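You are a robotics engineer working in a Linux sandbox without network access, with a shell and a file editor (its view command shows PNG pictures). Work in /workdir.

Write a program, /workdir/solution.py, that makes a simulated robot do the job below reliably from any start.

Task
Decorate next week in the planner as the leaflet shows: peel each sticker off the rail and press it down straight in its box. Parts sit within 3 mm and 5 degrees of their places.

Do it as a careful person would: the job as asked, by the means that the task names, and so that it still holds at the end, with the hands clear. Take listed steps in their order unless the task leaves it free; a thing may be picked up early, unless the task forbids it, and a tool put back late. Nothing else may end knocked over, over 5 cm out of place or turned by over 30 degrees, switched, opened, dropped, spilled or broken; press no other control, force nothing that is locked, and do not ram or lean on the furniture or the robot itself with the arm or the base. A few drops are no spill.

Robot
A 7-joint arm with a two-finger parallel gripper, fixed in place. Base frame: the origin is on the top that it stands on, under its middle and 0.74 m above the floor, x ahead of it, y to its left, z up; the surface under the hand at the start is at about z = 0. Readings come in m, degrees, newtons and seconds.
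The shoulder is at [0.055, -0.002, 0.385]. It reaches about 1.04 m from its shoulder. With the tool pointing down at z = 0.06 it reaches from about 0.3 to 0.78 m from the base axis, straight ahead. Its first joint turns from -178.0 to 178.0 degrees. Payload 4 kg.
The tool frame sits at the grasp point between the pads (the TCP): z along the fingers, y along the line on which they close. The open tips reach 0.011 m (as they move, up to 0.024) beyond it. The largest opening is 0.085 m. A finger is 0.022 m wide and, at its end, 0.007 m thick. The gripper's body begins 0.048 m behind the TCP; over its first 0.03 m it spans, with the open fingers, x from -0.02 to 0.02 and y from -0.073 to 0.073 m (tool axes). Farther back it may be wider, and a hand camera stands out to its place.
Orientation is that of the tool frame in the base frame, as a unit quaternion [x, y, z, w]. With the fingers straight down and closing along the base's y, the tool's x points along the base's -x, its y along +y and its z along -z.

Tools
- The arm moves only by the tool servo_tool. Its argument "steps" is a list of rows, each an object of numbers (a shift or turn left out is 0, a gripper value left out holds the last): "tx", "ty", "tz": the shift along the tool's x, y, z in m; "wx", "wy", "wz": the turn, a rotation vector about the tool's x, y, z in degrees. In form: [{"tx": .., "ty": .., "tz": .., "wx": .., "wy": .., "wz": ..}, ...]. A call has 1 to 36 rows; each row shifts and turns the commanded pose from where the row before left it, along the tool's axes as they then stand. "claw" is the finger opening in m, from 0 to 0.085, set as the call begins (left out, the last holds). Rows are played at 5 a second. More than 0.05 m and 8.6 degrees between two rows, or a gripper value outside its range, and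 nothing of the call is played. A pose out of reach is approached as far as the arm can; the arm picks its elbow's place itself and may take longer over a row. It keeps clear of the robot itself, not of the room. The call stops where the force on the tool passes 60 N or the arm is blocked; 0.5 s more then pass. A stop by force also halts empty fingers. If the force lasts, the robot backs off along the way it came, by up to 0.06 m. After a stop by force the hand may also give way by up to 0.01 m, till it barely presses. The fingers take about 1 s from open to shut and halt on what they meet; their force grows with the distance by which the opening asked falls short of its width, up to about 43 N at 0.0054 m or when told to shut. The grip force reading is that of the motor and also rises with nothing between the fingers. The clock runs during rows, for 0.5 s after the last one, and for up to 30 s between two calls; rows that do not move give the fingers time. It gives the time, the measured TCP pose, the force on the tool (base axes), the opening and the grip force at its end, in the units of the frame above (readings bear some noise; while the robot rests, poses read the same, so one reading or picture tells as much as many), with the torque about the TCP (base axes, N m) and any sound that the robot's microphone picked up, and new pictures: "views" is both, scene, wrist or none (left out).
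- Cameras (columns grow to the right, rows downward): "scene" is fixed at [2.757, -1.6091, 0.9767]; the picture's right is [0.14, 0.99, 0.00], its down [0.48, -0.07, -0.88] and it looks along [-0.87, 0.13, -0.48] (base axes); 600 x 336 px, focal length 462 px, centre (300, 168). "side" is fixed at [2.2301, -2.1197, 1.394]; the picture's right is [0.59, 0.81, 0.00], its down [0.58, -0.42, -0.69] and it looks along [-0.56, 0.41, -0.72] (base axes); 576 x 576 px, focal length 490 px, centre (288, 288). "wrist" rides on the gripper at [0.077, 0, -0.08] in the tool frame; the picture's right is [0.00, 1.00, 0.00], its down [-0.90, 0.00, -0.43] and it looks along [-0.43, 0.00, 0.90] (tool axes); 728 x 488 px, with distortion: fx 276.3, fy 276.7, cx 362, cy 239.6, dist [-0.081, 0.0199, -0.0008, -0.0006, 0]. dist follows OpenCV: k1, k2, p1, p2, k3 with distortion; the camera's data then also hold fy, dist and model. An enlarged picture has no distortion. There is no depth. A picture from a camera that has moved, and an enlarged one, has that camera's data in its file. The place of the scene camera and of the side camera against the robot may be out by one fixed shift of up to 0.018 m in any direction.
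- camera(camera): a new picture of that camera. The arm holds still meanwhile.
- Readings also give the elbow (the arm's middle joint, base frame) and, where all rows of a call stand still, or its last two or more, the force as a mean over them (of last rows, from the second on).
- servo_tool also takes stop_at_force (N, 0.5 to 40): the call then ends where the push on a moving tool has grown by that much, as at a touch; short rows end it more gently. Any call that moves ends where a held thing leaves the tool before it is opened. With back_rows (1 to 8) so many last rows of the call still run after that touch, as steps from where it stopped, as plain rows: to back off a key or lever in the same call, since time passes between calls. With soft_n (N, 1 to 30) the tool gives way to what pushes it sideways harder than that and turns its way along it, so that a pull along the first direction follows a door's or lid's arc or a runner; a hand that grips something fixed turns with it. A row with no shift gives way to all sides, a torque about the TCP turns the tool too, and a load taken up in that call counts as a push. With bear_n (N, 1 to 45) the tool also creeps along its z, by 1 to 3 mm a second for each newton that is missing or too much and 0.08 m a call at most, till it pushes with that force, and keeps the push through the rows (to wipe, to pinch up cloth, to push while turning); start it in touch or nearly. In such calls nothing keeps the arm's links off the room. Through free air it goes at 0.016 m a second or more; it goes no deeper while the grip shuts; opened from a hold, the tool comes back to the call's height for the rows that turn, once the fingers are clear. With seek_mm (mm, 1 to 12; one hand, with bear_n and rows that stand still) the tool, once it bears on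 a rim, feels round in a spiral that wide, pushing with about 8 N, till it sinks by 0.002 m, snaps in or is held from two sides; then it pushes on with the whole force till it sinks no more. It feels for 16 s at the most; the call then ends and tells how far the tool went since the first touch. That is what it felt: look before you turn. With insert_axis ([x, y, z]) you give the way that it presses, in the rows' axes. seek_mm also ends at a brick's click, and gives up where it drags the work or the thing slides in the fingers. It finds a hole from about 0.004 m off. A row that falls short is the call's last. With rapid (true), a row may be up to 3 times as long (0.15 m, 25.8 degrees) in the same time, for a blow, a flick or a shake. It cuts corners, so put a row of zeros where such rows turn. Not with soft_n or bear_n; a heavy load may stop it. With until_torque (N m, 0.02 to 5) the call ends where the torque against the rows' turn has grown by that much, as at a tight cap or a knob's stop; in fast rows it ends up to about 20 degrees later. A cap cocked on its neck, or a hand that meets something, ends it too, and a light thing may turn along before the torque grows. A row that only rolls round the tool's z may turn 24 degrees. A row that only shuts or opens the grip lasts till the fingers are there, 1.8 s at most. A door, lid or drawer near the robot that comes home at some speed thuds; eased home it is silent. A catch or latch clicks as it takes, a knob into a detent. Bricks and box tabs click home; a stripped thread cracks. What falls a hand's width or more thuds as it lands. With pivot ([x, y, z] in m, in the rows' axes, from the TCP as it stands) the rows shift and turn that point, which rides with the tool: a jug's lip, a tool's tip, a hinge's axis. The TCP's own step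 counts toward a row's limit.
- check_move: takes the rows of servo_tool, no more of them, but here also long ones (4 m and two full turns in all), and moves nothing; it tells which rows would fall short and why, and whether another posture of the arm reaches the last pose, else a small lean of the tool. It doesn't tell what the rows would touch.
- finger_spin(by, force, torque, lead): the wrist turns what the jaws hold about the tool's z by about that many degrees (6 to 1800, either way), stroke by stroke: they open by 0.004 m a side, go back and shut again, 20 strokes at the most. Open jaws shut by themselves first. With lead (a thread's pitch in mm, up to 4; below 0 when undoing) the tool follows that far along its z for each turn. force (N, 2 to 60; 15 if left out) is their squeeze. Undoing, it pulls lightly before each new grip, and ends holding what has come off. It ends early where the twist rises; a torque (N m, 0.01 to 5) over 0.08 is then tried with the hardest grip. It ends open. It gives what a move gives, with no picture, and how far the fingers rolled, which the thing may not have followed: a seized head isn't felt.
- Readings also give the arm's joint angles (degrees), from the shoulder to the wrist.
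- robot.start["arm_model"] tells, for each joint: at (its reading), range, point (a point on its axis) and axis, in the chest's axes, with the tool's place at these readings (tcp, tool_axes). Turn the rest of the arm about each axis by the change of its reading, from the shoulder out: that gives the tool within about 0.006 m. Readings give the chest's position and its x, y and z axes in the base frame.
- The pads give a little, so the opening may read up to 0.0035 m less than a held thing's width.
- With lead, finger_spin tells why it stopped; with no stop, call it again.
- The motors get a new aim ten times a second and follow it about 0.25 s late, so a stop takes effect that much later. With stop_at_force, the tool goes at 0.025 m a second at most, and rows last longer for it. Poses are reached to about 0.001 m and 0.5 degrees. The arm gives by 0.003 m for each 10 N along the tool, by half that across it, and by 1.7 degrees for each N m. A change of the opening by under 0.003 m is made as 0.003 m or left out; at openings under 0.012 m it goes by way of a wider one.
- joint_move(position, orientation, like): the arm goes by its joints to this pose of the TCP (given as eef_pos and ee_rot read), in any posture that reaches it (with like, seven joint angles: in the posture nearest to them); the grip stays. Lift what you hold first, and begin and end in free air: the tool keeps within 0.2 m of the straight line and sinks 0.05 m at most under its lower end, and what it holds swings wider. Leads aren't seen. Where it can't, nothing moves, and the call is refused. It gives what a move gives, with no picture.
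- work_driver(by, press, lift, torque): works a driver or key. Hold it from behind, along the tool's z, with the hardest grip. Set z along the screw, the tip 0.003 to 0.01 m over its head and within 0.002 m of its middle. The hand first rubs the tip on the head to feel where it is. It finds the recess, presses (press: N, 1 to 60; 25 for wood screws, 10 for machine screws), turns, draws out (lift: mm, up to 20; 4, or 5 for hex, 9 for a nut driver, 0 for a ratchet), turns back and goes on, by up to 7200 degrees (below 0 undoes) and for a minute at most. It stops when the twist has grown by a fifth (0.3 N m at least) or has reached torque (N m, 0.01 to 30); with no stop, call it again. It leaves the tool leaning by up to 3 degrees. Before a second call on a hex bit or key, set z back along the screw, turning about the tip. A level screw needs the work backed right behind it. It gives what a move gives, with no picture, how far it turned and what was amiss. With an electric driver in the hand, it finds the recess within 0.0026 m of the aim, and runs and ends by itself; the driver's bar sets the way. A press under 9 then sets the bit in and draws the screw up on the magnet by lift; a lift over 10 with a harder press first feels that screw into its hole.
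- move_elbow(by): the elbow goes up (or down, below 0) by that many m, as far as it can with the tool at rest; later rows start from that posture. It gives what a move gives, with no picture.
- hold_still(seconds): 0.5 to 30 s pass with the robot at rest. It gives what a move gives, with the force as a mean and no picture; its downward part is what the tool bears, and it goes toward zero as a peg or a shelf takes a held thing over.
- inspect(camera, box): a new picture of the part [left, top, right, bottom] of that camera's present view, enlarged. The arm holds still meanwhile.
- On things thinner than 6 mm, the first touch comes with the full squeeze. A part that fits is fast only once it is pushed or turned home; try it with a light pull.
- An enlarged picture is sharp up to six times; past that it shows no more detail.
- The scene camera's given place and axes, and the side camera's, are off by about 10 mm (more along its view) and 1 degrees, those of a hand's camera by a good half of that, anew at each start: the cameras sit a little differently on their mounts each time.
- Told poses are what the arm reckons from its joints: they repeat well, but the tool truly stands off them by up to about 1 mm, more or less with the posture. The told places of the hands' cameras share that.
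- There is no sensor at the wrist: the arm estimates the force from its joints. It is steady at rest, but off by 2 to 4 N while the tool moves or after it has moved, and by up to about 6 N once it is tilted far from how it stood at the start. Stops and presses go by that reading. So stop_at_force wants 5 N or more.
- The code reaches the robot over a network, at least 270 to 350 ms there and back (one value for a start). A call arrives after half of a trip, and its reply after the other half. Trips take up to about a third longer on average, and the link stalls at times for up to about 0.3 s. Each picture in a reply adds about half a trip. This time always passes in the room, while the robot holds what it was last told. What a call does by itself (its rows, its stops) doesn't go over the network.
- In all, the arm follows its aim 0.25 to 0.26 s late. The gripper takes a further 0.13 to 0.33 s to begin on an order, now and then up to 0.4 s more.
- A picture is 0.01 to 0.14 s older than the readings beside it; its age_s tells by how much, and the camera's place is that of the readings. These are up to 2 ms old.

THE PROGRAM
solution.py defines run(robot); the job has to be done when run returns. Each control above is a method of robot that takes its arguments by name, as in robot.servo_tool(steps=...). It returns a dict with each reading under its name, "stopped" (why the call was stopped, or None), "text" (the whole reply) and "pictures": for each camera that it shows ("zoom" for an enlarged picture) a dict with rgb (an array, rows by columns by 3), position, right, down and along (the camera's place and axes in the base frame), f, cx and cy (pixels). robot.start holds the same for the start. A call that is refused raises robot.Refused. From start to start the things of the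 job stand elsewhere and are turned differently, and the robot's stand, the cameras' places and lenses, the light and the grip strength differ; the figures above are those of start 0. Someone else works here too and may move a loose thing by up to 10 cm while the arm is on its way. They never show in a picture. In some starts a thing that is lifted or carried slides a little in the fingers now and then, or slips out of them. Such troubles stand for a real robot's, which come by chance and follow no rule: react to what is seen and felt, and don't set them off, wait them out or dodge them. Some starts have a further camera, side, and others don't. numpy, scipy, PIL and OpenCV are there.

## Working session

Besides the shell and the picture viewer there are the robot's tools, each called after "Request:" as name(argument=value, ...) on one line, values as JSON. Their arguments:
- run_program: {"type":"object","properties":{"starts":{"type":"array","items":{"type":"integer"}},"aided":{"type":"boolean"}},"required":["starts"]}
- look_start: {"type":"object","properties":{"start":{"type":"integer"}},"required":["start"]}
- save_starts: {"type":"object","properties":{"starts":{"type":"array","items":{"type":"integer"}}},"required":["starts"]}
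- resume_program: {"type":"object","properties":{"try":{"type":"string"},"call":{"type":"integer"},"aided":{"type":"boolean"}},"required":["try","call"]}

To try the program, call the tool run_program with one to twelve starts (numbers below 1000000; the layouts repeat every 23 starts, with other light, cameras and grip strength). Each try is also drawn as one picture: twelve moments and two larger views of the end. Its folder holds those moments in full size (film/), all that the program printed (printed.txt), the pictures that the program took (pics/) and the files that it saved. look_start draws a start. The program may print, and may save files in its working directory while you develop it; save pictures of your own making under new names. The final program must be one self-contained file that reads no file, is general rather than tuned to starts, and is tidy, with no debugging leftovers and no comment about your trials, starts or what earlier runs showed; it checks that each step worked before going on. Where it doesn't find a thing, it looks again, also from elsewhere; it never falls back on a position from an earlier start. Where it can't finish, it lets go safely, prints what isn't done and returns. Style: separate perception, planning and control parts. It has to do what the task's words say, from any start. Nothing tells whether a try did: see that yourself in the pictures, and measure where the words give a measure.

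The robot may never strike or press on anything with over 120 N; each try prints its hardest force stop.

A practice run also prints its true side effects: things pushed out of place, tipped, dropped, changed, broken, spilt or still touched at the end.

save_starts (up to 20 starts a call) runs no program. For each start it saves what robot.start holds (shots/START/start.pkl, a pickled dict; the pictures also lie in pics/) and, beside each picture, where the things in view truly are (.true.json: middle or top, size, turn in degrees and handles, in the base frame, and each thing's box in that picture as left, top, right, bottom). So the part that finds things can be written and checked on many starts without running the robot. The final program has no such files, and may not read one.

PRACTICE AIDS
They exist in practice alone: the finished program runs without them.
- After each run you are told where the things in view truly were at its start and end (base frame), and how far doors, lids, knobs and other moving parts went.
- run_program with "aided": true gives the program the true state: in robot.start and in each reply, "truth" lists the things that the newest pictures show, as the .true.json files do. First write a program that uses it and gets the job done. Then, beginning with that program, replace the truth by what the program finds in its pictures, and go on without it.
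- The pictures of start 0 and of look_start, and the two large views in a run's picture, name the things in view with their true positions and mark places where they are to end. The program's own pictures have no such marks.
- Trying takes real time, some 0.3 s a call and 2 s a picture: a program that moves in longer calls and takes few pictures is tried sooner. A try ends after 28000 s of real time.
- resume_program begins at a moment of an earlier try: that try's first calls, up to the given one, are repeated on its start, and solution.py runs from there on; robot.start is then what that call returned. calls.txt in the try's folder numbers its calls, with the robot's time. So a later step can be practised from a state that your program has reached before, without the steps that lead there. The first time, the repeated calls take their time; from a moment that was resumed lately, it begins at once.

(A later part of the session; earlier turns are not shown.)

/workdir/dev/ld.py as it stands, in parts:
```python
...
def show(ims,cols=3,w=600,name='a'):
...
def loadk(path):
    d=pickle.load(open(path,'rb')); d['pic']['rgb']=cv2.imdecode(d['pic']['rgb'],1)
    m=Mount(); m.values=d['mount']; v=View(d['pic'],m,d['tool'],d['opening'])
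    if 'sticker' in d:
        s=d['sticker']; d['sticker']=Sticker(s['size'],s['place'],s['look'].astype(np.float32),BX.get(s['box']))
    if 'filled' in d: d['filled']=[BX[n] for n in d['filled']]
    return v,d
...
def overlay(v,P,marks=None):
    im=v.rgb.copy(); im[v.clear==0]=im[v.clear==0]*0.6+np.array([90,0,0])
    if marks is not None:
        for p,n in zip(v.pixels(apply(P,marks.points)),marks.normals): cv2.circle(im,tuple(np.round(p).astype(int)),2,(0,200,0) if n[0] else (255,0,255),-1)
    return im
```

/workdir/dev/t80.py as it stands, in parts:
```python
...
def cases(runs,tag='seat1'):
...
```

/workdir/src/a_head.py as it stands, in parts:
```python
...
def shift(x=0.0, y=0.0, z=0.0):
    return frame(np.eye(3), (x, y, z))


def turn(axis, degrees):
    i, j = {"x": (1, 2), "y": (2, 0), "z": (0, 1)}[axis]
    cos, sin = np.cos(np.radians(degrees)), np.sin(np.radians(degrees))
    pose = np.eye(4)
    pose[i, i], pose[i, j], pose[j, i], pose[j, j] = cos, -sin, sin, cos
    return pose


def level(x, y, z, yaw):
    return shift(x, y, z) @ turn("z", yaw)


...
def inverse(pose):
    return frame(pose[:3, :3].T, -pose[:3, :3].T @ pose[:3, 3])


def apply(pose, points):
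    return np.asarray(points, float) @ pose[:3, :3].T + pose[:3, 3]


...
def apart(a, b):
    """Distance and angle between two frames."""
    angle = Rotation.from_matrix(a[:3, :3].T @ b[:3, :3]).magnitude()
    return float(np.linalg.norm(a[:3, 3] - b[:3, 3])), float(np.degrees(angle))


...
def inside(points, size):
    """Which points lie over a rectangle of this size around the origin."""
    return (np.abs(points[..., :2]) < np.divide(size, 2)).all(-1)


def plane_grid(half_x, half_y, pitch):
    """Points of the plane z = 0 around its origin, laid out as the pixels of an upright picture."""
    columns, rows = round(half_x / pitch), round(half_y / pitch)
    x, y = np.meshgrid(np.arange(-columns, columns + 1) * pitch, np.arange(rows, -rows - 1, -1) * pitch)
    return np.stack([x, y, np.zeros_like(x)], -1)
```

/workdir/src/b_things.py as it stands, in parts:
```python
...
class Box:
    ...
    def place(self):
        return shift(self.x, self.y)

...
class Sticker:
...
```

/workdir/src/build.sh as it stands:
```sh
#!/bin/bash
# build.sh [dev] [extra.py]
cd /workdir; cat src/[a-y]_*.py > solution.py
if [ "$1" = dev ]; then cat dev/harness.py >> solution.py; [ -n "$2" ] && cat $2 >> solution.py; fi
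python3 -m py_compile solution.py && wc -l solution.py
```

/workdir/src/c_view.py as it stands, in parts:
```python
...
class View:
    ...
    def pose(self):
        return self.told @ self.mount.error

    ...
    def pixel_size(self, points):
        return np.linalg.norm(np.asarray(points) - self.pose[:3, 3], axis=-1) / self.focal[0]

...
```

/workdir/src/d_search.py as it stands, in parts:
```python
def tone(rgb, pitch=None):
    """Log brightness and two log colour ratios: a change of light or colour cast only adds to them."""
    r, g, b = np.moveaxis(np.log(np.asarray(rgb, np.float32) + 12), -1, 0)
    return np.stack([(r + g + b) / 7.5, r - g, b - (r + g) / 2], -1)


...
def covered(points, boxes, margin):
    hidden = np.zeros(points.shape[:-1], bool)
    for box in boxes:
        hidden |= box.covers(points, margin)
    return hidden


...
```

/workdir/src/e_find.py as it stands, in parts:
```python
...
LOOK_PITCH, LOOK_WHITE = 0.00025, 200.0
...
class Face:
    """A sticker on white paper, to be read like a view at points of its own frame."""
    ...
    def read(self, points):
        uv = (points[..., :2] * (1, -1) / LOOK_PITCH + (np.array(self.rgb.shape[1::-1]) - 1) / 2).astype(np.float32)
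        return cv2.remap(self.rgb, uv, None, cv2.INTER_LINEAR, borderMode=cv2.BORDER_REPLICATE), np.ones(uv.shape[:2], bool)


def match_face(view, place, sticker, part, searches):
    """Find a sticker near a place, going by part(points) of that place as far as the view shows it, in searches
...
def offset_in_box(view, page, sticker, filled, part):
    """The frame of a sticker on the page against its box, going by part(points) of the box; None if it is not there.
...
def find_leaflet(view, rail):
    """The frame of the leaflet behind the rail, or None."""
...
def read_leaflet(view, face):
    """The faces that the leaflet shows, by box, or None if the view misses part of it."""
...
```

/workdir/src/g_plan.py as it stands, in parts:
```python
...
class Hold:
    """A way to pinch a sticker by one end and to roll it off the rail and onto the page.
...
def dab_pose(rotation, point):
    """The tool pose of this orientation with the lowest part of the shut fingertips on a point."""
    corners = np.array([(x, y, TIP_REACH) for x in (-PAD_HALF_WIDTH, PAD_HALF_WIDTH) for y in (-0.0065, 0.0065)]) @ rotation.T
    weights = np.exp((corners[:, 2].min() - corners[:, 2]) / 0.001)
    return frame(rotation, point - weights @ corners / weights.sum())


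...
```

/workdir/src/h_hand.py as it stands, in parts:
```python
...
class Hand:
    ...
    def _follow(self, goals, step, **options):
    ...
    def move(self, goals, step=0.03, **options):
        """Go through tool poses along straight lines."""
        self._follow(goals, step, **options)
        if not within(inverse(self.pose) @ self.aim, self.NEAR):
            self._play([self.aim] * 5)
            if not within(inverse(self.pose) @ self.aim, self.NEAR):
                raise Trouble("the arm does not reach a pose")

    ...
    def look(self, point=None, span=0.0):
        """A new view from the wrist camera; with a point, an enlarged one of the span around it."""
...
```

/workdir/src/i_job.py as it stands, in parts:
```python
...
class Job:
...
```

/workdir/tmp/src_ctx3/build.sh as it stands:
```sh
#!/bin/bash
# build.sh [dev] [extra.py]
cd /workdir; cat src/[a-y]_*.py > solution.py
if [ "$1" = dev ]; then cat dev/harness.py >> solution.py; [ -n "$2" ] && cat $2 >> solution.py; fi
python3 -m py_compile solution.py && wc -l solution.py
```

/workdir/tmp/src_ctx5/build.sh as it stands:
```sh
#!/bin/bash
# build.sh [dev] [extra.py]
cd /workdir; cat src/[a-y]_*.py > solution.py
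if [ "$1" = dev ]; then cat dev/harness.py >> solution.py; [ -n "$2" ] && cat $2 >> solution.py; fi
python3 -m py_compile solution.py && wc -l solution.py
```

View /workdir/pics/a.png

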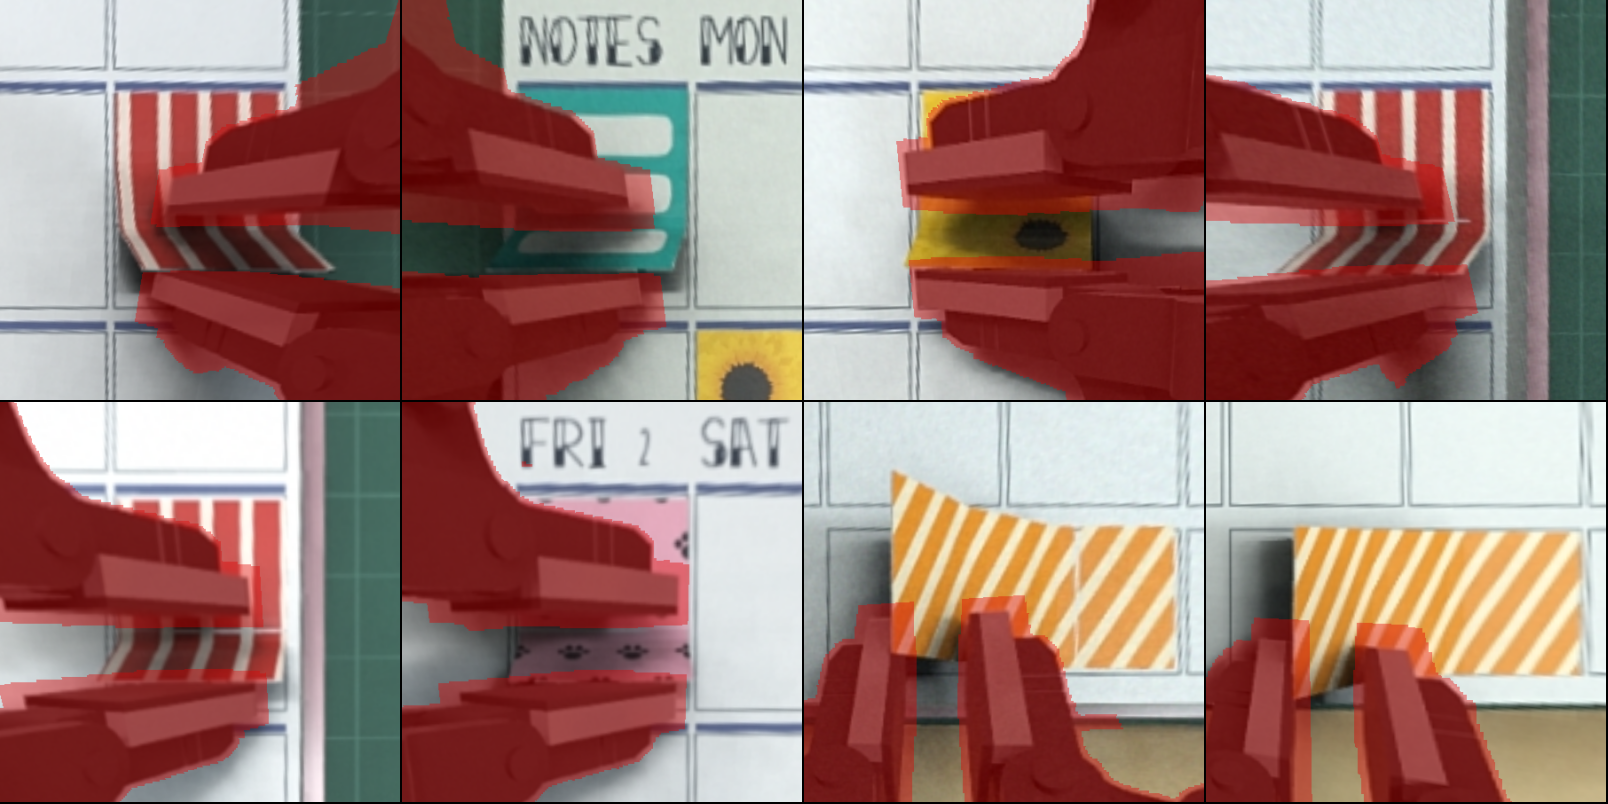

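```bash
cd /workdir; for r in 035 036 037 038 039 040; do echo == $r; cat runs/${r}_start1/log.txt | cut -c1-170 | head -14; sed -n '/^MODE/,/^Job.decorate/p' runs/${r}_start1/solution.py | head -30; done 2>&1 | head -150; ls tmp | tr '\n' ' '
```

```text
== 035
[1 250s] start [0.654, 0.392, 0.021] 179.0 tilt 8 [0.02, 0.023] planner [0.53, 0.402, 0.024] 180.0
[3 255s]    dab 0.016 0.008 z 0.7 [-3.0, -2.6, 9.6]
[5 256s] far [0.654, 0.392, 0.021] 179.0 tilt 8 [0.02, 0.023] planner [0.53, 0.402, 0.024] 180.0
[7 260s]    dab -0.002 0.008 z 2.4 [-5.8, -4.4, 14.5]
[9 262s] mid 8 [0.654, 0.392, 0.021] 179.0 tilt 8 [0.02, 0.023] planner [0.53, 0.402, 0.024] 180.0
[11 270s]    dab -0.002 0.008 z 2.4 [-5.6, -4.6, 14.5]
[13 272s] mid 8 long [0.654, 0.392, 0.021] 179.0 tilt 8 [0.02, 0.023] planner [0.531, 0.403, 0.024] -180.0
[15 276s]    dab -0.004 0.014 z 2.5 [-9.1, -8.2, 22.4]
[17 277s] mid 0.014 [0.654, 0.392, 0.021] 179.0 tilt 8 [0.02, 0.023] planner [0.531, 0.403, 0.024] -180.0
[19 282s]    dab -0.004 0.02 z 2.3 [-13.1, -8.2, 30.7]
[21 283s] mid 0.02 [0.654, 0.392, 0.021] 179.0 tilt 8 [0.02, 0.023] planner [0.531, 0.403, 0.024] -180.0
[23 288s]    dab -0.004 0.026 z 2.4 [-15.0, -10.2, 36.1]
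[25 290s] mid 0.026 [0.655, 0.392, 0.021] 179.0 tilt 8 [0.02, 0.023] planner [0.531, 0.403, 0.024] -180.0
[27 293s]    dab -0.016 0.008 z 1.3 [-4.6, -1.5, 9.0]
== 036
[1 228s] start [0.654, 0.392, 0.022] 179.0 tilt 8 [0.02, 0.025]
[3 232s]     tap z 0.7 [-2.2, -1.5, 10.6]
[5 233s] tap [0.654, 0.392, 0.02] 179.0 tilt 0 [0.02, 0.02]
[5 233s] end real 558
MODE = 'tap'
def decorate(job):
    hand = job.hand
    def state(tag):
        hand.look(); t = [t for n, t in _S['truth'].items() if n.startswith('yellow')][0]
        log(tag, t['centre'], t['yaw'], 'tilt', t['tilt'], t['foot_top_z']); return t
    t = state('start')
    R = hand.pose[:3, :3]; place = level(*t['centre'][:2], 0.020, t['yaw'])
    def at(y, x=0): return dab_pose(R, apply(place, (x, y, 0)))
    def rep(tag, d): log('   ', tag, 'z %.1f' % ((hand.pose[2, 3] - d[2, 3]) * 1000), hand.reading['wrist_force'])
    if MODE == 'tap':
        d = at(-0.002)
        hand.move([shift(z=0.03) @ d], 0.02)
        hand._play([shift(z=-0.008) @ d] * 2); rep('tap', d)
    hand._follow([d, shift(z=0.04) @ d], 0.02)
    state(MODE)
Job.decorate = decorate
== 037
[1 228s] start [0.654, 0.392, 0.022] 179.0 tilt 8 [0.02, 0.025]
[3 232s]     slow z 2.0 [-5.4, -5.1, 10.9]
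[5 234s] slow [0.654, 0.392, 0.022] 179.0 tilt 8 [0.02, 0.025]
[5 234s] end real 17
MODE = 'slow'
def decorate(job):
    hand = job.hand
    def state(tag):
        hand.look(); t = [t for n, t in _S['truth'].items() if n.startswith('yellow')][0]
        log(tag, t['centre'], t['yaw'], 'tilt', t['tilt'], t['foot_top_z']); return t
    t = state('start')
    R = hand.pose[:3, :3]; place = level(*t['centre'][:2], 0.020, t['yaw'])
    def at(y, x=0): return dab_pose(R, apply(place, (x, y, 0)))
    def rep(tag, d): log('   ', tag, 'z %.1f' % ((hand.pose[2, 3] - d[2, 3]) * 1000), hand.reading['wrist_force'])
    if MODE == 'tap':
        d = at(-0.002)
        hand.move([shift(z=0.03) @ d], 0.02)
        hand._play([shift(z=-0.008) @ d] * 2); rep('tap', d)
    if MODE == 'slow':
        d = at(0, 0.0095)
        hand.move([shift(z=0.005) @ d], 0.02)
        hand.press([d], 0.006); rep('slow', d)
    if MODE == 'mid':
        d = at(0)
        hand.move([shift(z=0.012) @ d], 0.02)
        hand._play([shift(z=-0.0077) @ d] * 2); rep('mid', d)
    if MODE == 'farfirst':
        d = at(0.016)
        hand.move([shift(z=0.005) @ d], 0.02)
        hand.press([d], 0.006); rep('far', d)
        hand.move([shift(z=0.02) @ d, shift(z=0.03) @ at(0)], 0.02); d = at(0)
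        hand._play([shift(z=-0.0077) @ d] * 2); rep('mid', d)
    hand._follow([d, shift(z=0.04) @ d], 0.02)
    state(MODE)
== 038
[1 228s] start [0.654, 0.392, 0.022] 179.0 tilt 8 [0.02, 0.025]
[3 232s]     mid z 0.7 [-3.1, -2.6, 10.3]
[5 234s] mid [0.654, 0.392, 0.02] 179.0 tilt 0 [0.02, 0.02]
[5 234s] end real 19
MODE = 'mid'
def decorate(job):
    hand = job.hand
    def state(tag):
        hand.look(); t = [t for n, t in _S['truth'].items() if n.startswith('yellow')][0]
        log(tag, t['centre'], t['yaw'], 'tilt', t['tilt'], t['foot_top_z']); return t
    t = state('start')
    R = hand.pose[:3, :3]; place = level(*t['centre'][:2], 0.020, t['yaw'])
    def at(y, x=0): return dab_pose(R, apply(place, (x, y, 0)))
    def rep(tag, d): log('   ', tag, 'z %.1f' % ((hand.pose[2, 3] - d[2, 3]) * 1000), hand.reading['wrist_force'])
    if MODE == 'tap':
        d = at(-0.002)
        hand.move([shift(z=0.03) @ d], 0.02)
        hand._play([shift(z=-0.008) @ d] * 2); rep('tap', d)
    if MODE == 'slow':
        d = at(0, 0.0095)
        hand.move([shift(z=0.005) @ d], 0.02)
        hand.press([d], 0.006); rep('slow', d)
    if MODE == 'mid':
        d = at(0)
        hand.move([shift(z=0.012) @ d], 0.02)
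        hand._play([shift(z=-0.0077) @ d] * 2); rep('mid', d)
    if MODE == 'farfirst':
        d = at(0.016)
        hand.move([shift(z=0.005) @ d], 0.02)
        hand.press([d], 0.006); rep('far', d)
        hand.move([shift(z=0.02) @ d, shift(z=0.03) @ at(0)], 0.02); d = at(0)
        hand._play([shift(z=-0.0077) @ d] * 2); rep('mid', d)
    hand._follow([d, shift(z=0.04) @ d], 0.02)
    state(MODE)
== 039
[1 228s] start [0.654, 0.392, 0.022] 179.0 tilt 8 [0.02, 0.025]
[3 232s]     low z 0.7 [-2.4, -1.3, 11.0]
[5 234s] low [0.654, 0.392, 0.02] 179.0 tilt 0 [0.02, 0.02]
[5 234s] end real 16
MODE = 'low'
def decorate(job):
    hand = job.hand
    def state(tag):
        hand.look(); t = [t for n, t in _S['truth'].items() if n.startswith('yellow')][0]
        log(tag, t['centre'], t['yaw'], 'tilt', t['tilt'], t['foot_top_z']); return t
    t = state('start')
    R = hand.pose[:3, :3]; place = level(*t['centre'][:2], 0.020, t['yaw'])
    def at(y, x=0): return dab_pose(R, apply(place, (x, y, 0)))
    def rep(tag, d): log('   ', tag, 'z %.1f' % ((hand.pose[2, 3] - d[2, 3]) * 1000), hand.reading['wrist_force'])
    if MODE == 'tap':
        d = at(-0.002)
        hand.move([shift(z=0.03) @ d], 0.02)
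        hand._play([shift(z=-0.008) @ d] * 2); rep('tap', d)
    if MODE == 'slow':
        d = at(0, 0.0095)
        hand.move([shift(z=0.005) @ d], 0.02)
        hand.press([d], 0.006); rep('slow', d)
    if MODE == 'mid':
        d = at(0)
        hand.move([shift(z=0.012) @ d], 0.02)
        hand._play([shift(z=-0.0077) @ d] * 2); rep('mid', d)
    if MODE == 'farfirst':
        d = at(0.016)
        hand.move([shift(z=0.005) @ d], 0.02)
        hand.press([d], 0.006); rep('far', d)
        hand.move([shift(z=0.02) @ d, shift(z=0.03) @ at(0)], 0.02); d = at(0)
        hand._play([shift(z=-0.0077) @ d] * 2); rep('mid', d)
    if MODE == 'low':
        d = at(0)
== 040
[1 228s] start [0.654, 0.392, 0.022] 179.0 tilt 8 [0.02, 0.025]
[3 232s]     slowc z 0.7 [-2.9, -1.4, 9.8]
[5 234s] slowc [0.654, 0.392, 0.02] 179.0 tilt 0 [0.02, 0.02]
[5 234s] end real 15
MODE = 'slowc'
def decorate(job):
    hand = job.hand
c_view_old.py e2_0 e2_1 e2_2 e2_3 exp31.py exp32.py exp33.py exp35.py exp36.py exp43.py exp45.py exp47.py f1.txt f2.txt p3_0 p3_1 p3_2 p3_3 p3_4 p3_5 p4_0 p5_0 p5_1 p5_2 src_ctx3 src_ctx5 t55.out t55.pkl x.py x1.py 
```

```bash
cd /workdir; cat > tmp/exp48.py <<'EOF'
MODE = ('red', -0.0155, 0.0)
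def decorate(job):
    hand = job.hand; name, y, x = MODE
    def state(tag):
        hand.look(); t = [t for n, t in _S['truth'].items() if n.startswith(name)][0]
        print(tag, t['centre'], t['yaw'], 'tilt', t['tilt'], t['foot_top_z']); return t
    t = state('start')
    R = hand.pose[:3, :3]; place = level(0.366, 0.392, 0.020, t['yaw'])
    d = dab_pose(R, apply(place, (x, y, 0)))
    hand.move([shift(z=0.03) @ d, shift(z=0.007) @ d], 0.02)
    for deep in (-0.002, -0.0005, 0.002, 0.008):
        hand._follow([shift(z=-deep) @ d] * 3, 0.005)
        print(deep, 'z %.1f' % ((hand.pose[2, 3] - d[2, 3]) * 1000), hand.reading['wrist_force'])
        if state('..')['tilt'] == 0: break
    hand._follow([d, shift(z=0.04) @ d], 0.02)
    state('end')
Job.decorate = decorate
Job.stand_clear = Job.report = lambda j: 0
EOF
src/build.sh dev tmp/exp48.py
```

```text
1747 solution.py
```

Request:
resume_program(try="046_start47", call=49, aided=true)

```text
start 47: the program ran to its end; ended at 125 s after 12 calls; force stops 0; side effects: none; picture: runs/048_start47/film.png
truly, at the start (base frame, m): blue dotted sticker middle [0.846, 0.238, 0.079], turned -180.0 degrees; yellow sunflower sticker middle [0.785, 0.238, 0.079], turned -180.0 degrees; purple garland sticker middle [0.704, 0.239, 0.079], turned -180.0 degrees; green gingham sticker middle [0.623, 0.238, 0.079], turned -180.0 degrees; black night-flower sticker middle [0.562, 0.238, 0.079], turned -180.0 degrees; teal checklist sticker middle [0.501, 0.238, 0.079], turned -180.0 degrees; red pinstripe sticker middle [0.44, 0.238, 0.079], turned -180.0 degrees; orange striped sticker middle [0.358, 0.239, 0.079], turned -180.0 degrees; pink paw-print sticker middle [0.277, 0.238, 0.079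], turned -180.0 degrees; brown leopard sticker middle [0.216, 0.238, 0.079], turned -180.0 degrees; layout leaflet middle [0.471, -0.022, 0.133], turned -163.0 degrees; sticker board middle [0.53, 0.36, 0.04], turned -180.0 degrees; open weekly planner middle [0.53, 0.402, 0.024], turned -180.0 degrees
truly, at the end (base frame, m): blue dotted sticker middle [0.846, 0.238, 0.079], turned 180.0 degrees; yellow sunflower sticker middle [0.785, 0.238, 0.079], turned 180.0 degrees; purple garland sticker middle [0.704, 0.239, 0.079], turned 180.0 degrees; green gingham sticker middle [0.623, 0.238, 0.079], turned 180.0 degrees; black night-flower sticker middle [0.562, 0.238, 0.079], turned 180.0 degrees; teal checklist sticker middle [0.501, 0.238, 0.079], turned 180.0 degrees; red pinstripe sticker middle [0.366, 0.392, 0.021], turned -180.0 degrees; orange striped sticker middle [0.358, 0.239, 0.079], turned 180.0 degrees; pink paw-print sticker middle [0.277, 0.238, 0.079], turned 180.0 degrees; brown leopard sticker middle [0.216, 0.238, 0.079], turned 180.0 degrees; open weekly planner middle [0.53, 0.402, 0.024], turned 180.0 degrees; sticker board middle [0.53, 0.36, 0.04], turned 180.0 degrees; layout leaflet middle [0.471, -0.022, 0.133], turned -163.0 degrees
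start [0.366, 0.392, 0.023] -180.0 tilt 9 [0.02, 0.025]
-0.002 z 2.5 [0.1, -0.1, 2.8]
.. [0.366, 0.392, 0.021] -180.0 tilt 9 [0.02, 0.023]
-0.0005 z 2.4 [0.3, -0.4, 4.0]
.. [0.366, 0.392, 0.021] -180.0 tilt 9 [0.02, 0.023]
0.002 z 2.2 [-0.6, -1.3, 8.1]
.. [0.366, 0.392, 0.021] -180.0 tilt 9 [0.02, 0.023]
0.008 z 1.8 [-2.9, -4.2, 20.0]
.. [0.366, 0.392, 0.021] -180.0 tilt 9 [0.02, 0.023]
end [0.366, 0.392, 0.021] -180.0 tilt 9 [0.02, 0.023]
```

```bash
cd /workdir; cat > tmp/exp48.py <<'EOF'
MODE = ('red', -0.0155, 0.0)
def decorate(job):
    hand = job.hand; name, y, x = MODE
    def state(tag):
        hand.look(); t = [t for n, t in _S['truth'].items() if n.startswith(name)][0]
        print(tag, 'z %.1f' % ((hand.pose[2, 3] - d[2, 3]) * 1000), hand.pose[:2, 3], hand.reading['wrist_force'], t['centre'], t['yaw'], 'tilt', t['tilt'], t['foot_top_z']); return t
    R = hand.pose[:3, :3]; place = level(0.366, 0.392, 0.020, 180)
    d = dab_pose(R, apply(place, (x, y, 0)))
    hand.move([shift(z=0.03) @ d, shift(z=0.007) @ d], 0.02)
    hand._follow([shift(z=0.001) @ d] * 2, 0.005)
    for dx, dy in ((0.006, 0), (-0.006, 0), (0, 0), (0, -0.006), (0, 0.004)):
        hand._follow([shift(dx, dy, 0.001) @ d] * 2, 0.003)
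        if state((dx, dy))['tilt'] == 0: break
    hand._follow([shift(z=0.04) @ hand.aim], 0.02)
    state('end')
Job.decorate = decorate
Job.stand_clear = Job.report = lambda j: 0
np.set_printoptions(precision=4)
EOF
src/build.sh dev tmp/exp48.py
```

```text
1747 solution.py
```

Request:
resume_program(try="046_start47", call=49, aided=true)

```text
start 47: the program ran to its end; ended at 129 s after 14 calls; force stops 0; side effects: none; picture: runs/049_start47/film.png
truly, at the start (base frame, m): blue dotted sticker middle [0.846, 0.238, 0.079], turned -180.0 degrees; yellow sunflower sticker middle [0.785, 0.238, 0.079], turned -180.0 degrees; purple garland sticker middle [0.704, 0.239, 0.079], turned -180.0 degrees; green gingham sticker middle [0.623, 0.238, 0.079], turned -180.0 degrees; black night-flower sticker middle [0.562, 0.238, 0.079], turned -180.0 degrees; teal checklist sticker middle [0.501, 0.238, 0.079], turned -180.0 degrees; red pinstripe sticker middle [0.44, 0.238, 0.079], turned -180.0 degrees; orange striped sticker middle [0.358, 0.239, 0.079], turned -180.0 degrees; pink paw-print sticker middle [0.277, 0.238, 0.079], turned -180.0 degrees; brown leopard sticker middle [0.216, 0.238, 0.079], turned -180.0 degrees; layout leaflet middle [0.471, -0.022, 0.133], turned -163.0 degrees; sticker board middle [0.53, 0.36, 0.04], turned -180.0 degrees; open weekly planner middle [0.53, 0.402, 0.024], turned -180.0 degrees
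truly, at the end (base frame, m): blue dotted sticker middle [0.846, 0.238, 0.079], turned 180.0 degrees; yellow sunflower sticker middle [0.785, 0.238, 0.079], turned 180.0 degrees; purple garland sticker middle [0.704, 0.239, 0.079], turned 180.0 degrees; green gingham sticker middle [0.623, 0.238, 0.079], turned 180.0 degrees; black night-flower sticker middle [0.562, 0.238, 0.079], turned 180.0 degrees; teal checklist sticker middle [0.501, 0.238, 0.079], turned 180.0 degrees; red pinstripe sticker middle [0.366, 0.392, 0.021], turned -180.0 degrees; orange striped sticker middle [0.358, 0.239, 0.079], turned 180.0 degrees; pink paw-print sticker middle [0.277, 0.238, 0.079], turned 180.0 degrees; brown leopard sticker middle [0.216, 0.238, 0.079], turned 180.0 degrees; open weekly planner middle [0.53, 0.402, 0.024], turned 180.0 degrees; sticker board middle [0.53, 0.36, 0.04], turned 180.0 degrees; layout leaflet middle [0.471, -0.022, 0.133], turned -163.0 degrees
(0.006, 0) z 2.2 [0.3707 0.4087] [-1.5, 0.3, 3.1] [0.366, 0.392, 0.022] -180.0 tilt 9 [0.02, 0.023]
(-0.006, 0) z 2.2 [0.3614 0.408 ] [4.5, 1.7, 2.5] [0.366, 0.392, 0.021] -180.0 tilt 9 [0.02, 0.023]
(0, 0) z 2.1 [0.3639 0.4079] [-2.8, 0.7, 3.6] [0.366, 0.392, 0.021] -180.0 tilt 9 [0.02, 0.023]
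(0, -0.006) z 2.8 [0.3657 0.4042] [1.0, 4.4, 2.5] [0.366, 0.392, 0.021] -180.0 tilt 9 [0.02, 0.023]
(0, 0.004) z 1.8 [0.3662 0.4101] [1.3, -1.3, 5.3] [0.366, 0.392, 0.021] -180.0 tilt 9 [0.02, 0.023]
end z 40.6 [0.3651 0.4113] [-0.1, -0.7, 0.0] [0.366, 0.392, 0.021] -180.0 tilt 9 [0.02, 0.023]
```

```bash
cd /workdir/dev; cat > t81.py <<'EOF'
from t80 import *
from multiprocessing import Pool
def slope_scores(v, place, st, hold, S, PH):
    strip = place @ hold.strip; p = hold.piece
    grid = plane_grid(hold.width / 2 + 0.012, p * 1.1, 0.0005) + (0, -p * 0.6, 0)
    rgb, shown = v.read(apply(strip, grid))
    seen = tone(rgb)[shown]; pts = grid[shown]
    eye = apply(inverse(strip), v.pose[:3, 3])
    face = Face(st, 0.5 * v.pixel_size(place[:3, 3]))
    out = np.zeros((len(S), len(PH)))
    def hit(F):
        Fi = inverse(F); e, q = apply(Fi, eye), apply(Fi, pts)
        return e + (q - e) * (e[2] / (e[2] - q[:, 2:]))
    for i, s in enumerate(S):
        mid = shift(0, p / 2) @ turn('x', -s) @ shift(0, -p / 2)
        on2 = hit(mid)
        for j, ph in enumerate(PH):
            end = mid @ shift(0, -p / 2) @ turn('x', -(ph - s)) @ shift(0, p / 2)
            on1 = hit(end)
            first = on1[:, 1] < -p / 2
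            q = np.where(first[:, None], on1, on2)
            pred = tone(face.read(apply(hold.strip, q)[None])[0][0])
            r = seen - pred
            near = (np.abs(q[:, 0]) < hold.width / 2 + 0.003) & (q[:, 1] > -1.5 * p - 0.001)
            ins = (np.abs(q[:, 0]) < hold.width / 2) & (q[:, 1] > -1.5 * p)
            for m in (first & ins, ~first & ins):
                if m.any(): r[m] -= np.median(r[m], 0)
            r[~ins, 0] *= 0.3
            r[~ins] -= np.median(r[~ins], 0)
            out[i, j] = np.minimum(np.linalg.norm(r, axis=-1), 0.5).mean()
    return out
S = np.arange(-2, 31, 2.0); PH = np.arange(20, 76, 4.0)
def one(c):
    p, name, t = c
    v, d = loadk(p); st = d['sticker']
    if not d.get('hold'): return None
    hold = Hold(st.size, round(d['hold'][0]), d['hold'][1], 1)
    e = offset_in_box(v, d['page'], st, d['filled'], hold.lying)
    if e is None: return None
    sc = slope_scores(v, d['page'] @ st.box.place @ e, st, hold, S, PH)
    i, j = np.unravel_index(sc.argmin(), sc.shape)
    return p[14:], name, d['hold'][1], t, S[i], PH[j], sc.min(), sc.min(1)
if __name__ == '__main__':
    C = list(cases(sys.argv[1:]))
    with Pool(8) as P: R = [r for r in P.map(one, C) if r]
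    for r in sorted(R, key=lambda r: r[3]): print('%-36s %-7s skew %3d t %2d  est %2d phi %2d  %.3f  d0 %.3f' % (*r[:7], r[7][1] - r[6]))
EOF
export OMP_NUM_THREADS=1; time python3 t81.py 034 046
```

```text
034_start119/065_seat12.pkl          blue    skew  45 t  0  est  0 phi 40  0.097  d0 0.000
034_start119/104_seat13.pkl          yellow  skew   0 t  0  est  0 phi 40  0.113  d0 0.000
034_start119/182_seat13.pkl          black   skew  18 t  0  est -2 phi 28  0.080  d0 0.001
034_start119/291_seat12.pkl          red     skew  38 t  0  est -2 phi 36  0.169  d0 0.000
034_start167/123_seat13.pkl          green   skew   0 t  0  est  0 phi 44  0.086  d0 0.000
034_start167/158_seat13.pkl          black   skew   0 t  0  est  0 phi 36  0.099  d0 0.000
034_start167/230_seat13.pkl          red     skew  18 t  0  est  0 phi 40  0.125  d0 0.000
034_start167/310_seat13.pkl          brown   skew  38 t  0  est -2 phi 44  0.094  d0 0.001
034_start167/391_seat13.pkl          orange  skew  -8 t  0  est -2 phi 48  0.110  d0 0.003
034_start23009/139_seat13.pkl        green   skew -38 t  0  est  0 phi 36  0.075  d0 0.000
034_start23009/297_seat13.pkl        pink    skew   0 t  0  est  0 phi 32  0.059  d0 0.000
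034_start23009/332_seat13.pkl        brown   skew -15 t  0  est  0 phi 40  0.082  d0 0.000
034_start23009/372_seat13.pkl        purple  skew   8 t  0  est  0 phi 44  0.122  d0 0.000
034_start2317/095_seat13.pkl         yellow  skew   0 t  0  est  0 phi 44  0.134  d0 0.000
034_start2317/134_seat13.pkl         green   skew  15 t  0  est  0 phi 36  0.077  d0 0.000
034_start2317/174_seat13.pkl         black   skew  18 t  0  est -2 phi 40  0.091  d0 0.000
034_start2317/264_seat13.pkl         red     skew  38 t  0  est  2 phi 36  0.176  d0 0.002
034_start2317/308_seat13.pkl         pink    skew  50 t  0  est -2 phi 40  0.091  d0 0.002
034_start2317/371_seat13.pkl         brown   skew  60 t  0  est 10 phi 44  0.155  d0 0.009
034_start2317/410_seat13.pkl         purple  skew -14 t  0  est  0 phi 36  0.147  d0 0.000
034_start2317/458_seat13.pkl         orange  skew  -8 t  0  est  0 phi 44  0.116  d0 0.000
034_start260/095_seat12.pkl          yellow  skew -55 t  0  est  2 phi 44  0.133  d0 0.001
034_start260/137_seat13.pkl          green   skew -30 t  0  est -2 phi 36  0.062  d0 0.000
034_start260/178_seat13.pkl          black   skew -15 t  0  est  0 phi 32  0.081  d0 0.000
034_start260/215_seat13.pkl          teal    skew -30 t  0  est -2 phi 36  0.143  d0 0.003
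034_start260/250_seat13.pkl          red     skew  -8 t  0  est  0 phi 44  0.110  d0 0.000
034_start260/285_seat13.pkl          pink    skew   0 t  0  est  0 phi 36  0.056  d0 0.000
034_start260/368_seat12.pkl          purple  skew   8 t  0  est -2 phi 48  0.127  d0 0.004
034_start46020/054_seat12.pkl        blue    skew  30 t  0  est  0 phi 40  0.089  d0 0.000
034_start46020/089_seat13.pkl        yellow  skew   0 t  0  est  0 phi 36  0.114  d0 0.000
034_start46020/322_seat13.pkl        brown   skew  50 t  0  est -2 phi 28  0.102  d0 0.002
034_start933/050_seat12.pkl          blue    skew  38 t  0  est  0 phi 44  0.091  d0 0.000
034_start933/087_seat13.pkl          yellow  skew   0 t  0  est  0 phi 40  0.121  d0 0.000
034_start933/124_seat13.pkl          green   skew  15 t  0  est  0 phi 36  0.080  d0 0.000
034_start933/163_seat12.pkl          black   skew  15 t  0  est  0 phi 36  0.087  d0 0.000
034_start933/200_seat13.pkl          teal    skew  15 t  0  est  0 phi 40  0.131  d0 0.000
046_start25/051_seat12.pkl           red     skew   0 t  0  est -2 phi 40  0.109  d0 0.001
046_start43/052_seat12.pkl           red     skew  25 t  0  est  0 phi 44  0.142  d0 0.000
046_start43/094_seat13.pkl           pink    skew  38 t  0  est -2 phi 44  0.068  d0 0.000
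046_start47/081_seat13.pkl           pink    skew   0 t  0  est  0 phi 40  0.062  d0 0.000
046_start47/118_seat14.pkl           orange  skew  14 t  0  est  0 phi 40  0.138  d0 0.000
046_start56/053_seat13.pkl           red     skew  25 t  0  est  0 phi 36  0.157  d0 0.000
046_start56/121_seat13.pkl           pink    skew  45 t  0  est -2 phi 44  0.076  d0 0.001
046_start59/048_seat13.pkl           red     skew  38 t  0  est -2 phi 44  0.165  d0 0.000
046_start59/086_seat13.pkl           pink    skew  50 t  0  est  0 phi 32  0.076  d0 0.000
046_start60/045_seat13.pkl           red     skew   0 t  0  est  0 phi 40  0.115  d0 0.000
046_start60/120_seat13.pkl           orange  skew  14 t  0  est -2 phi 36  0.127  d0 0.000
046_start71/047_seat13.pkl           red     skew   0 t  0  est  0 phi 36  0.111  d0 0.000
046_start73/047_seat12.pkl           red     skew  45 t  0  est  4 phi 36  0.168  d0 0.000
046_start73/092_seat12.pkl           pink    skew  50 t  0  est -2 phi 48  0.092  d0 0.000
046_start73/136_seat12.pkl           orange  skew -14 t  0  est  0 phi 44  0.115  d0 0.000
034_start167/053_seat13.pkl          blue    skew  25 t  3  est  4 phi 36  0.072  d0 0.003
034_start260/055_seat13.pkl          blue    skew -60 t  4  est  8 phi 36  0.145  d0 0.015
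046_start71/134_seat14.pkl           orange  skew -44 t  4  est  2 phi 60  0.088  d0 0.002
034_start2317/219_seat13.pkl         teal    skew  15 t  5  est  4 phi 36  0.119  d0 0.013
034_start119/338_seat13.pkl          pink    skew  50 t  6  est  4 phi 36  0.088  d0 0.003
034_start933/281_seat13.pkl          pink    skew  45 t  6  est  4 phi 28  0.067  d0 0.000
034_start23009/217_seat13.pkl        teal    skew -30 t  7  est  4 phi 32  0.124  d0 0.005
034_start933/325_seat13.pkl          brown   skew  55 t  8  est 10 phi 28  0.118  d0 0.009
046_start47/045_seat13.pkl           red     skew  -8 t  9  est 10 phi 40  0.114  d0 0.047
034_start119/139_seat13.pkl          green   skew  15 t 11  est 12 phi 40  0.080  d0 0.024
034_start119/264_seat13.pkl          red     skew  38 t 11  est 14 phi 20  0.177  d0 0.007
034_start23009/099_seat13.pkl        yellow  skew -55 t 11  est 14 phi 72  0.135  d0 0.007
034_start46020/240_seat13.pkl        red     skew  30 t 11  est 10 phi 20  0.135  d0 0.008
034_start23009/176_seat13.pkl        black   skew -18 t 12  est 10 phi 32  0.077  d0 0.012
034_start119/464_seat14.pkl          purple  skew  -8 t 14  est 14 phi 24  0.159  d0 0.041
034_start23009/423_seat13.pkl        orange  skew   8 t 14  est 14 phi 24  0.108  d0 0.095
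034_start2317/051_seat13.pkl         blue    skew  45 t 14  est  6 phi 36  0.092  d0 0.001
034_start260/406_seat13.pkl          orange  skew  14 t 15  est 14 phi 24  0.103  d0 0.081
034_start46020/277_seat12.pkl        pink    skew  38 t 15  est 14 phi 28  0.072  d0 0.005
046_start25/093_seat13.pkl           pink    skew   8 t 15  est 16 phi 24  0.061  d0 0.025
046_start43/138_seat13.pkl           orange  skew -14 t 15  est 14 phi 28  0.088  d0 0.097
034_start46020/197_seat13.pkl        teal    skew   8 t 16  est 16 phi 32  0.110  d0 0.074
034_start23009/054_seat13.pkl        blue    skew -60 t 17  est 16 phi 28  0.135  d0 0.028
034_start260/328_seat13.pkl          brown   skew -15 t 17  est 14 phi 28  0.089  d0 0.015
034_start46020/160_seat13.pkl        black   skew   8 t 17  est 10 phi 36  0.080  d0 0.020
034_start46020/363_seat13.pkl        purple  skew -14 t 17  est 16 phi 28  0.147  d0 0.054
034_start933/370_seat13.pkl          purple  skew -14 t 17  est 18 phi 28  0.152  d0 0.054
046_start56/161_seat13.pkl           orange  skew -22 t 17  est 16 phi 32  0.096  d0 0.080
034_start46020/400_seat13.pkl        orange  skew  -8 t 18  est 16 phi 32  0.103  d0 0.080
034_start933/237_seat12.pkl          red     skew  38 t 18  est 16 phi 28  0.164  d0 0.010
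034_start933/416_seat13.pkl          orange  skew  -8 t 18  est 18 phi 28  0.101  d0 0.090
034_start119/421_seat14.pkl          brown   skew  60 t 19  est 12 phi 60  0.108  d0 0.014
034_start167/349_seat13.pkl          purple  skew -14 t 19  est 20 phi 32  0.162  d0 0.045
034_start46020/125_seat13.pkl        green   skew   0 t 19  est 18 phi 32  0.097  d0 0.060
046_start60/081_seat13.pkl           pink    skew   0 t 19  est 18 phi 32  0.084  d0 0.041
034_start119/219_seat13.pkl          teal    skew  15 t 20  est 20 phi 28  0.117  d0 0.065
034_start167/088_seat13.pkl          yellow  skew   0 t 21  est 20 phi 36  0.110  d0 0.078
034_start167/195_seat13.pkl          teal    skew   8 t 21  est 20 phi 32  0.106  d0 0.083
046_start59/131_seat13.pkl           orange  skew -14 t 21  est 22 phi 36  0.109  d0 0.072
046_start71/090_seat13.pkl           pink    skew  15 t 21  est 20 phi 32  0.067  d0 0.041
034_start167/271_seat13.pkl          pink    skew  30 t 23  est 22 phi 36  0.070  d0 0.017
046_start25/134_seat13.pkl           orange  skew -44 t 24  est 24 phi 40  0.103  d0 0.087
real	0m26.344s
user	0m51.014s
sys	0m0.390s
```

```bash
cd /workdir/dev; cat > t82.py <<'EOF'
from t80 import *
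from multiprocessing import Pool
def one(d0):
    v,d=loadk(sorted(glob.glob(d0+'/*_leaflet.pkl'))[-1])
    pic=read_leaflet(v,find_leaflet(v,d['rail'])); out=[]
    for p in sorted(glob.glob(d0+'/*_seat*.pkl')+glob.glob(d0+'/*_lies.pkl')+glob.glob(d0+'/*_still.pkl')):
        v,d=loadk(p); st=d['sticker']
        gain=pic[st.box].mean((0,1))/st.look.mean((0,1)); res=[]
        for pw in (0,0.5,1):
            s2=Sticker(st.size,st.place,st.look*gain**pw,st.box)
            if 'still' in p:
                r=match_face(v,d['place'],s2,lambda q: inside(q,st.size)|(q[...,1]>0),[(0.001,[0],0.003)])
            else:
                part=Hold(st.size,round(d['hold'][0]),d['hold'][1],1).lying if d['hold'] else everything
                r=match_face(v,d['page']@st.box.place,s2,lambda q: part(q)&~covered(apply(st.box.place,q),set(d['filled'])-{st.box},0.002),((0.001, range(-12, 13, 2), 0.012), (LOOK_PITCH, np.arange(-2, 2.1, 0.4), 0.0015)))
            res.append(r)
        out.append((p[14:],st.box.name,gain,[r[0] for r in res],[apart(res[0][1],r[1]) for r in res[1:]]))
    return out
if __name__=='__main__':
    D=[d for r in sys.argv[1:] for d in sorted(glob.glob('/workdir/runs/%s*'%r))]
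    with Pool(8) as P: R=sum(P.map(one,[d for d in D if glob.glob(d+'/*_lies.pkl')]),[])
    R=[r for r in R if r[3][0]>-1]
    for r in sorted(R,key=lambda r:min(r[3]))[:22]: print('%-34s %-12s'%r[:2],r[2].round(2),np.round(r[3],2),np.round(np.array(r[4])*(1000,1),1).ravel())
    S=np.array([r[3] for r in R]); print(len(S),np.percentile(S,[0,2,10,50],axis=0))
    print(np.percentile(np.array([r[4] for r in R])*(1000,1),[50,90,99,100],axis=0).reshape(4,-1))
EOF
export OMP_NUM_THREADS=1; time python3 t82.py 034 046
```

```text
046_start56/078_still.pkl          FRI row 1    [1.07 1.05 1.05] [0.38 0.38 0.39] [0. 0. 0. 0.]
046_start71/090_seat13.pkl         FRI row 1    [1.05 1.22 1.24] [0.8  0.76 0.62] [0. 0. 0. 0.]
046_start71/085_seat0.pkl          FRI row 1    [1.05 1.22 1.24] [0.82 0.77 0.63] [0. 0. 0. 0.]
046_start71/088_seat4.pkl          FRI row 1    [1.05 1.22 1.24] [0.82 0.77 0.63] [0. 0. 0. 0.]
046_start60/081_seat13.pkl         FRI row 1    [0.98 0.88 0.87] [0.64 0.73 0.74] [0. 0. 0. 0.]
046_start71/081_seat0.pkl          FRI row 1    [1.05 1.22 1.24] [0.83 0.79 0.65] [0. 0. 0. 0.]
046_start60/076_seat0.pkl          FRI row 1    [0.98 0.88 0.87] [0.67 0.73 0.74] [0. 0. 0. 0.]
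046_start60/079_seat5.pkl          FRI row 1    [0.98 0.88 0.87] [0.68 0.74 0.75] [0. 0. 0. 0.]
046_start71/096_lies.pkl           FRI row 1    [1.05 1.22 1.24] [0.86 0.83 0.71] [0. 0. 0. 0.]
046_start71/106_lies.pkl           FRI row 1    [1.05 1.22 1.24] [0.87 0.83 0.71] [0. 0. 0. 0.]
034_start2317/308_seat13.pkl       FRI row 1    [1.01 1.   1.  ] [0.74 0.74 0.74] [0. 0. 0. 0.]
034_start119/338_seat13.pkl        FRI row 1    [1.01 0.99 0.99] [0.74 0.75 0.75] [0. 0. 0. 0.]
046_start59/086_seat13.pkl         FRI row 1    [1.06 1.05 1.05] [0.74 0.75 0.75] [0.  0.  0.2 0. ]
046_start60/086_lies.pkl           FRI row 1    [0.98 0.88 0.87] [0.74 0.82 0.85] [0. 0. 0. 0.]
046_start60/096_lies.pkl           FRI row 1    [0.98 0.88 0.87] [0.75 0.82 0.85] [0.  0.  0.3 0. ]
046_start56/121_seat13.pkl         FRI row 1    [1.08 1.07 1.07] [0.75 0.76 0.77] [0. 0. 0. 0.]
034_start167/271_seat13.pkl        FRI row 1    [1.09 1.05 1.06] [0.76 0.78 0.79] [0. 0. 0. 0.]
046_start73/092_seat12.pkl         FRI row 1    [1.01 0.98 0.99] [0.78 0.78 0.78] [0. 0. 0. 0.]
046_start43/094_seat13.pkl         FRI row 1    [1.09 1.15 1.16] [0.79 0.79 0.78] [0. 0. 0. 0.]
034_start119/333_seat0.pkl         FRI row 1    [1.01 0.99 0.99] [0.8  0.81 0.81] [0. 0. 0. 0.]
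034_start2317/306_seat5.pkl        FRI row 1    [1.01 1.   1.  ] [0.81 0.81 0.81] [0. 0. 0. 0.]
034_start119/336_seat4.pkl         FRI row 1    [1.01 0.99 0.99] [0.81 0.81 0.82] [0. 0. 0. 0.]
522 [[0.3778 0.3848 0.3915]
 [0.7682 0.7764 0.7517]
 [0.8574 0.8576 0.8596]
 [0.9545 0.954  0.9532]]
[[0.     0.     0.     0.    ]
 [0.     0.     0.046  0.    ]
 [0.2555 0.8    0.3487 0.8   ]
 [0.3536 1.2    0.8824 2.    ]]
real	4m28.927s
user	8m51.122s
sys	0m0.450s
```

```bash
cd /workdir/dev; nproc; cat > t83.py <<'EOF'
from ld import *
v,d=loadk('/workdir/runs/046_start56/078_still.pkl'); st=d['sticker']
g=plane_grid(0.04,0.04,0.0002); rgb,sh=v.read(apply(d['place'],g)); rgb[~sh]=rgb[~sh]*0.6+np.array([90,0,0])
show([overlay(v,None),rgb,st.look],3,450)
EOF
python3 t83.py; grep -h "still" ../runs/034*/log.txt ../runs/046*/log.txt | awk '{print $5, $6}' | sort -n | head -14 | tr '\n' ';'
```

```text
2
0.38 828;0.49 1025;0.49 881;0.51 1303;0.51 1739;0.52 970;0.55 1005;0.57 918;0.60 922;0.61 1490;0.62 1531;0.62 975;0.63 1052;0.65 1076;
```

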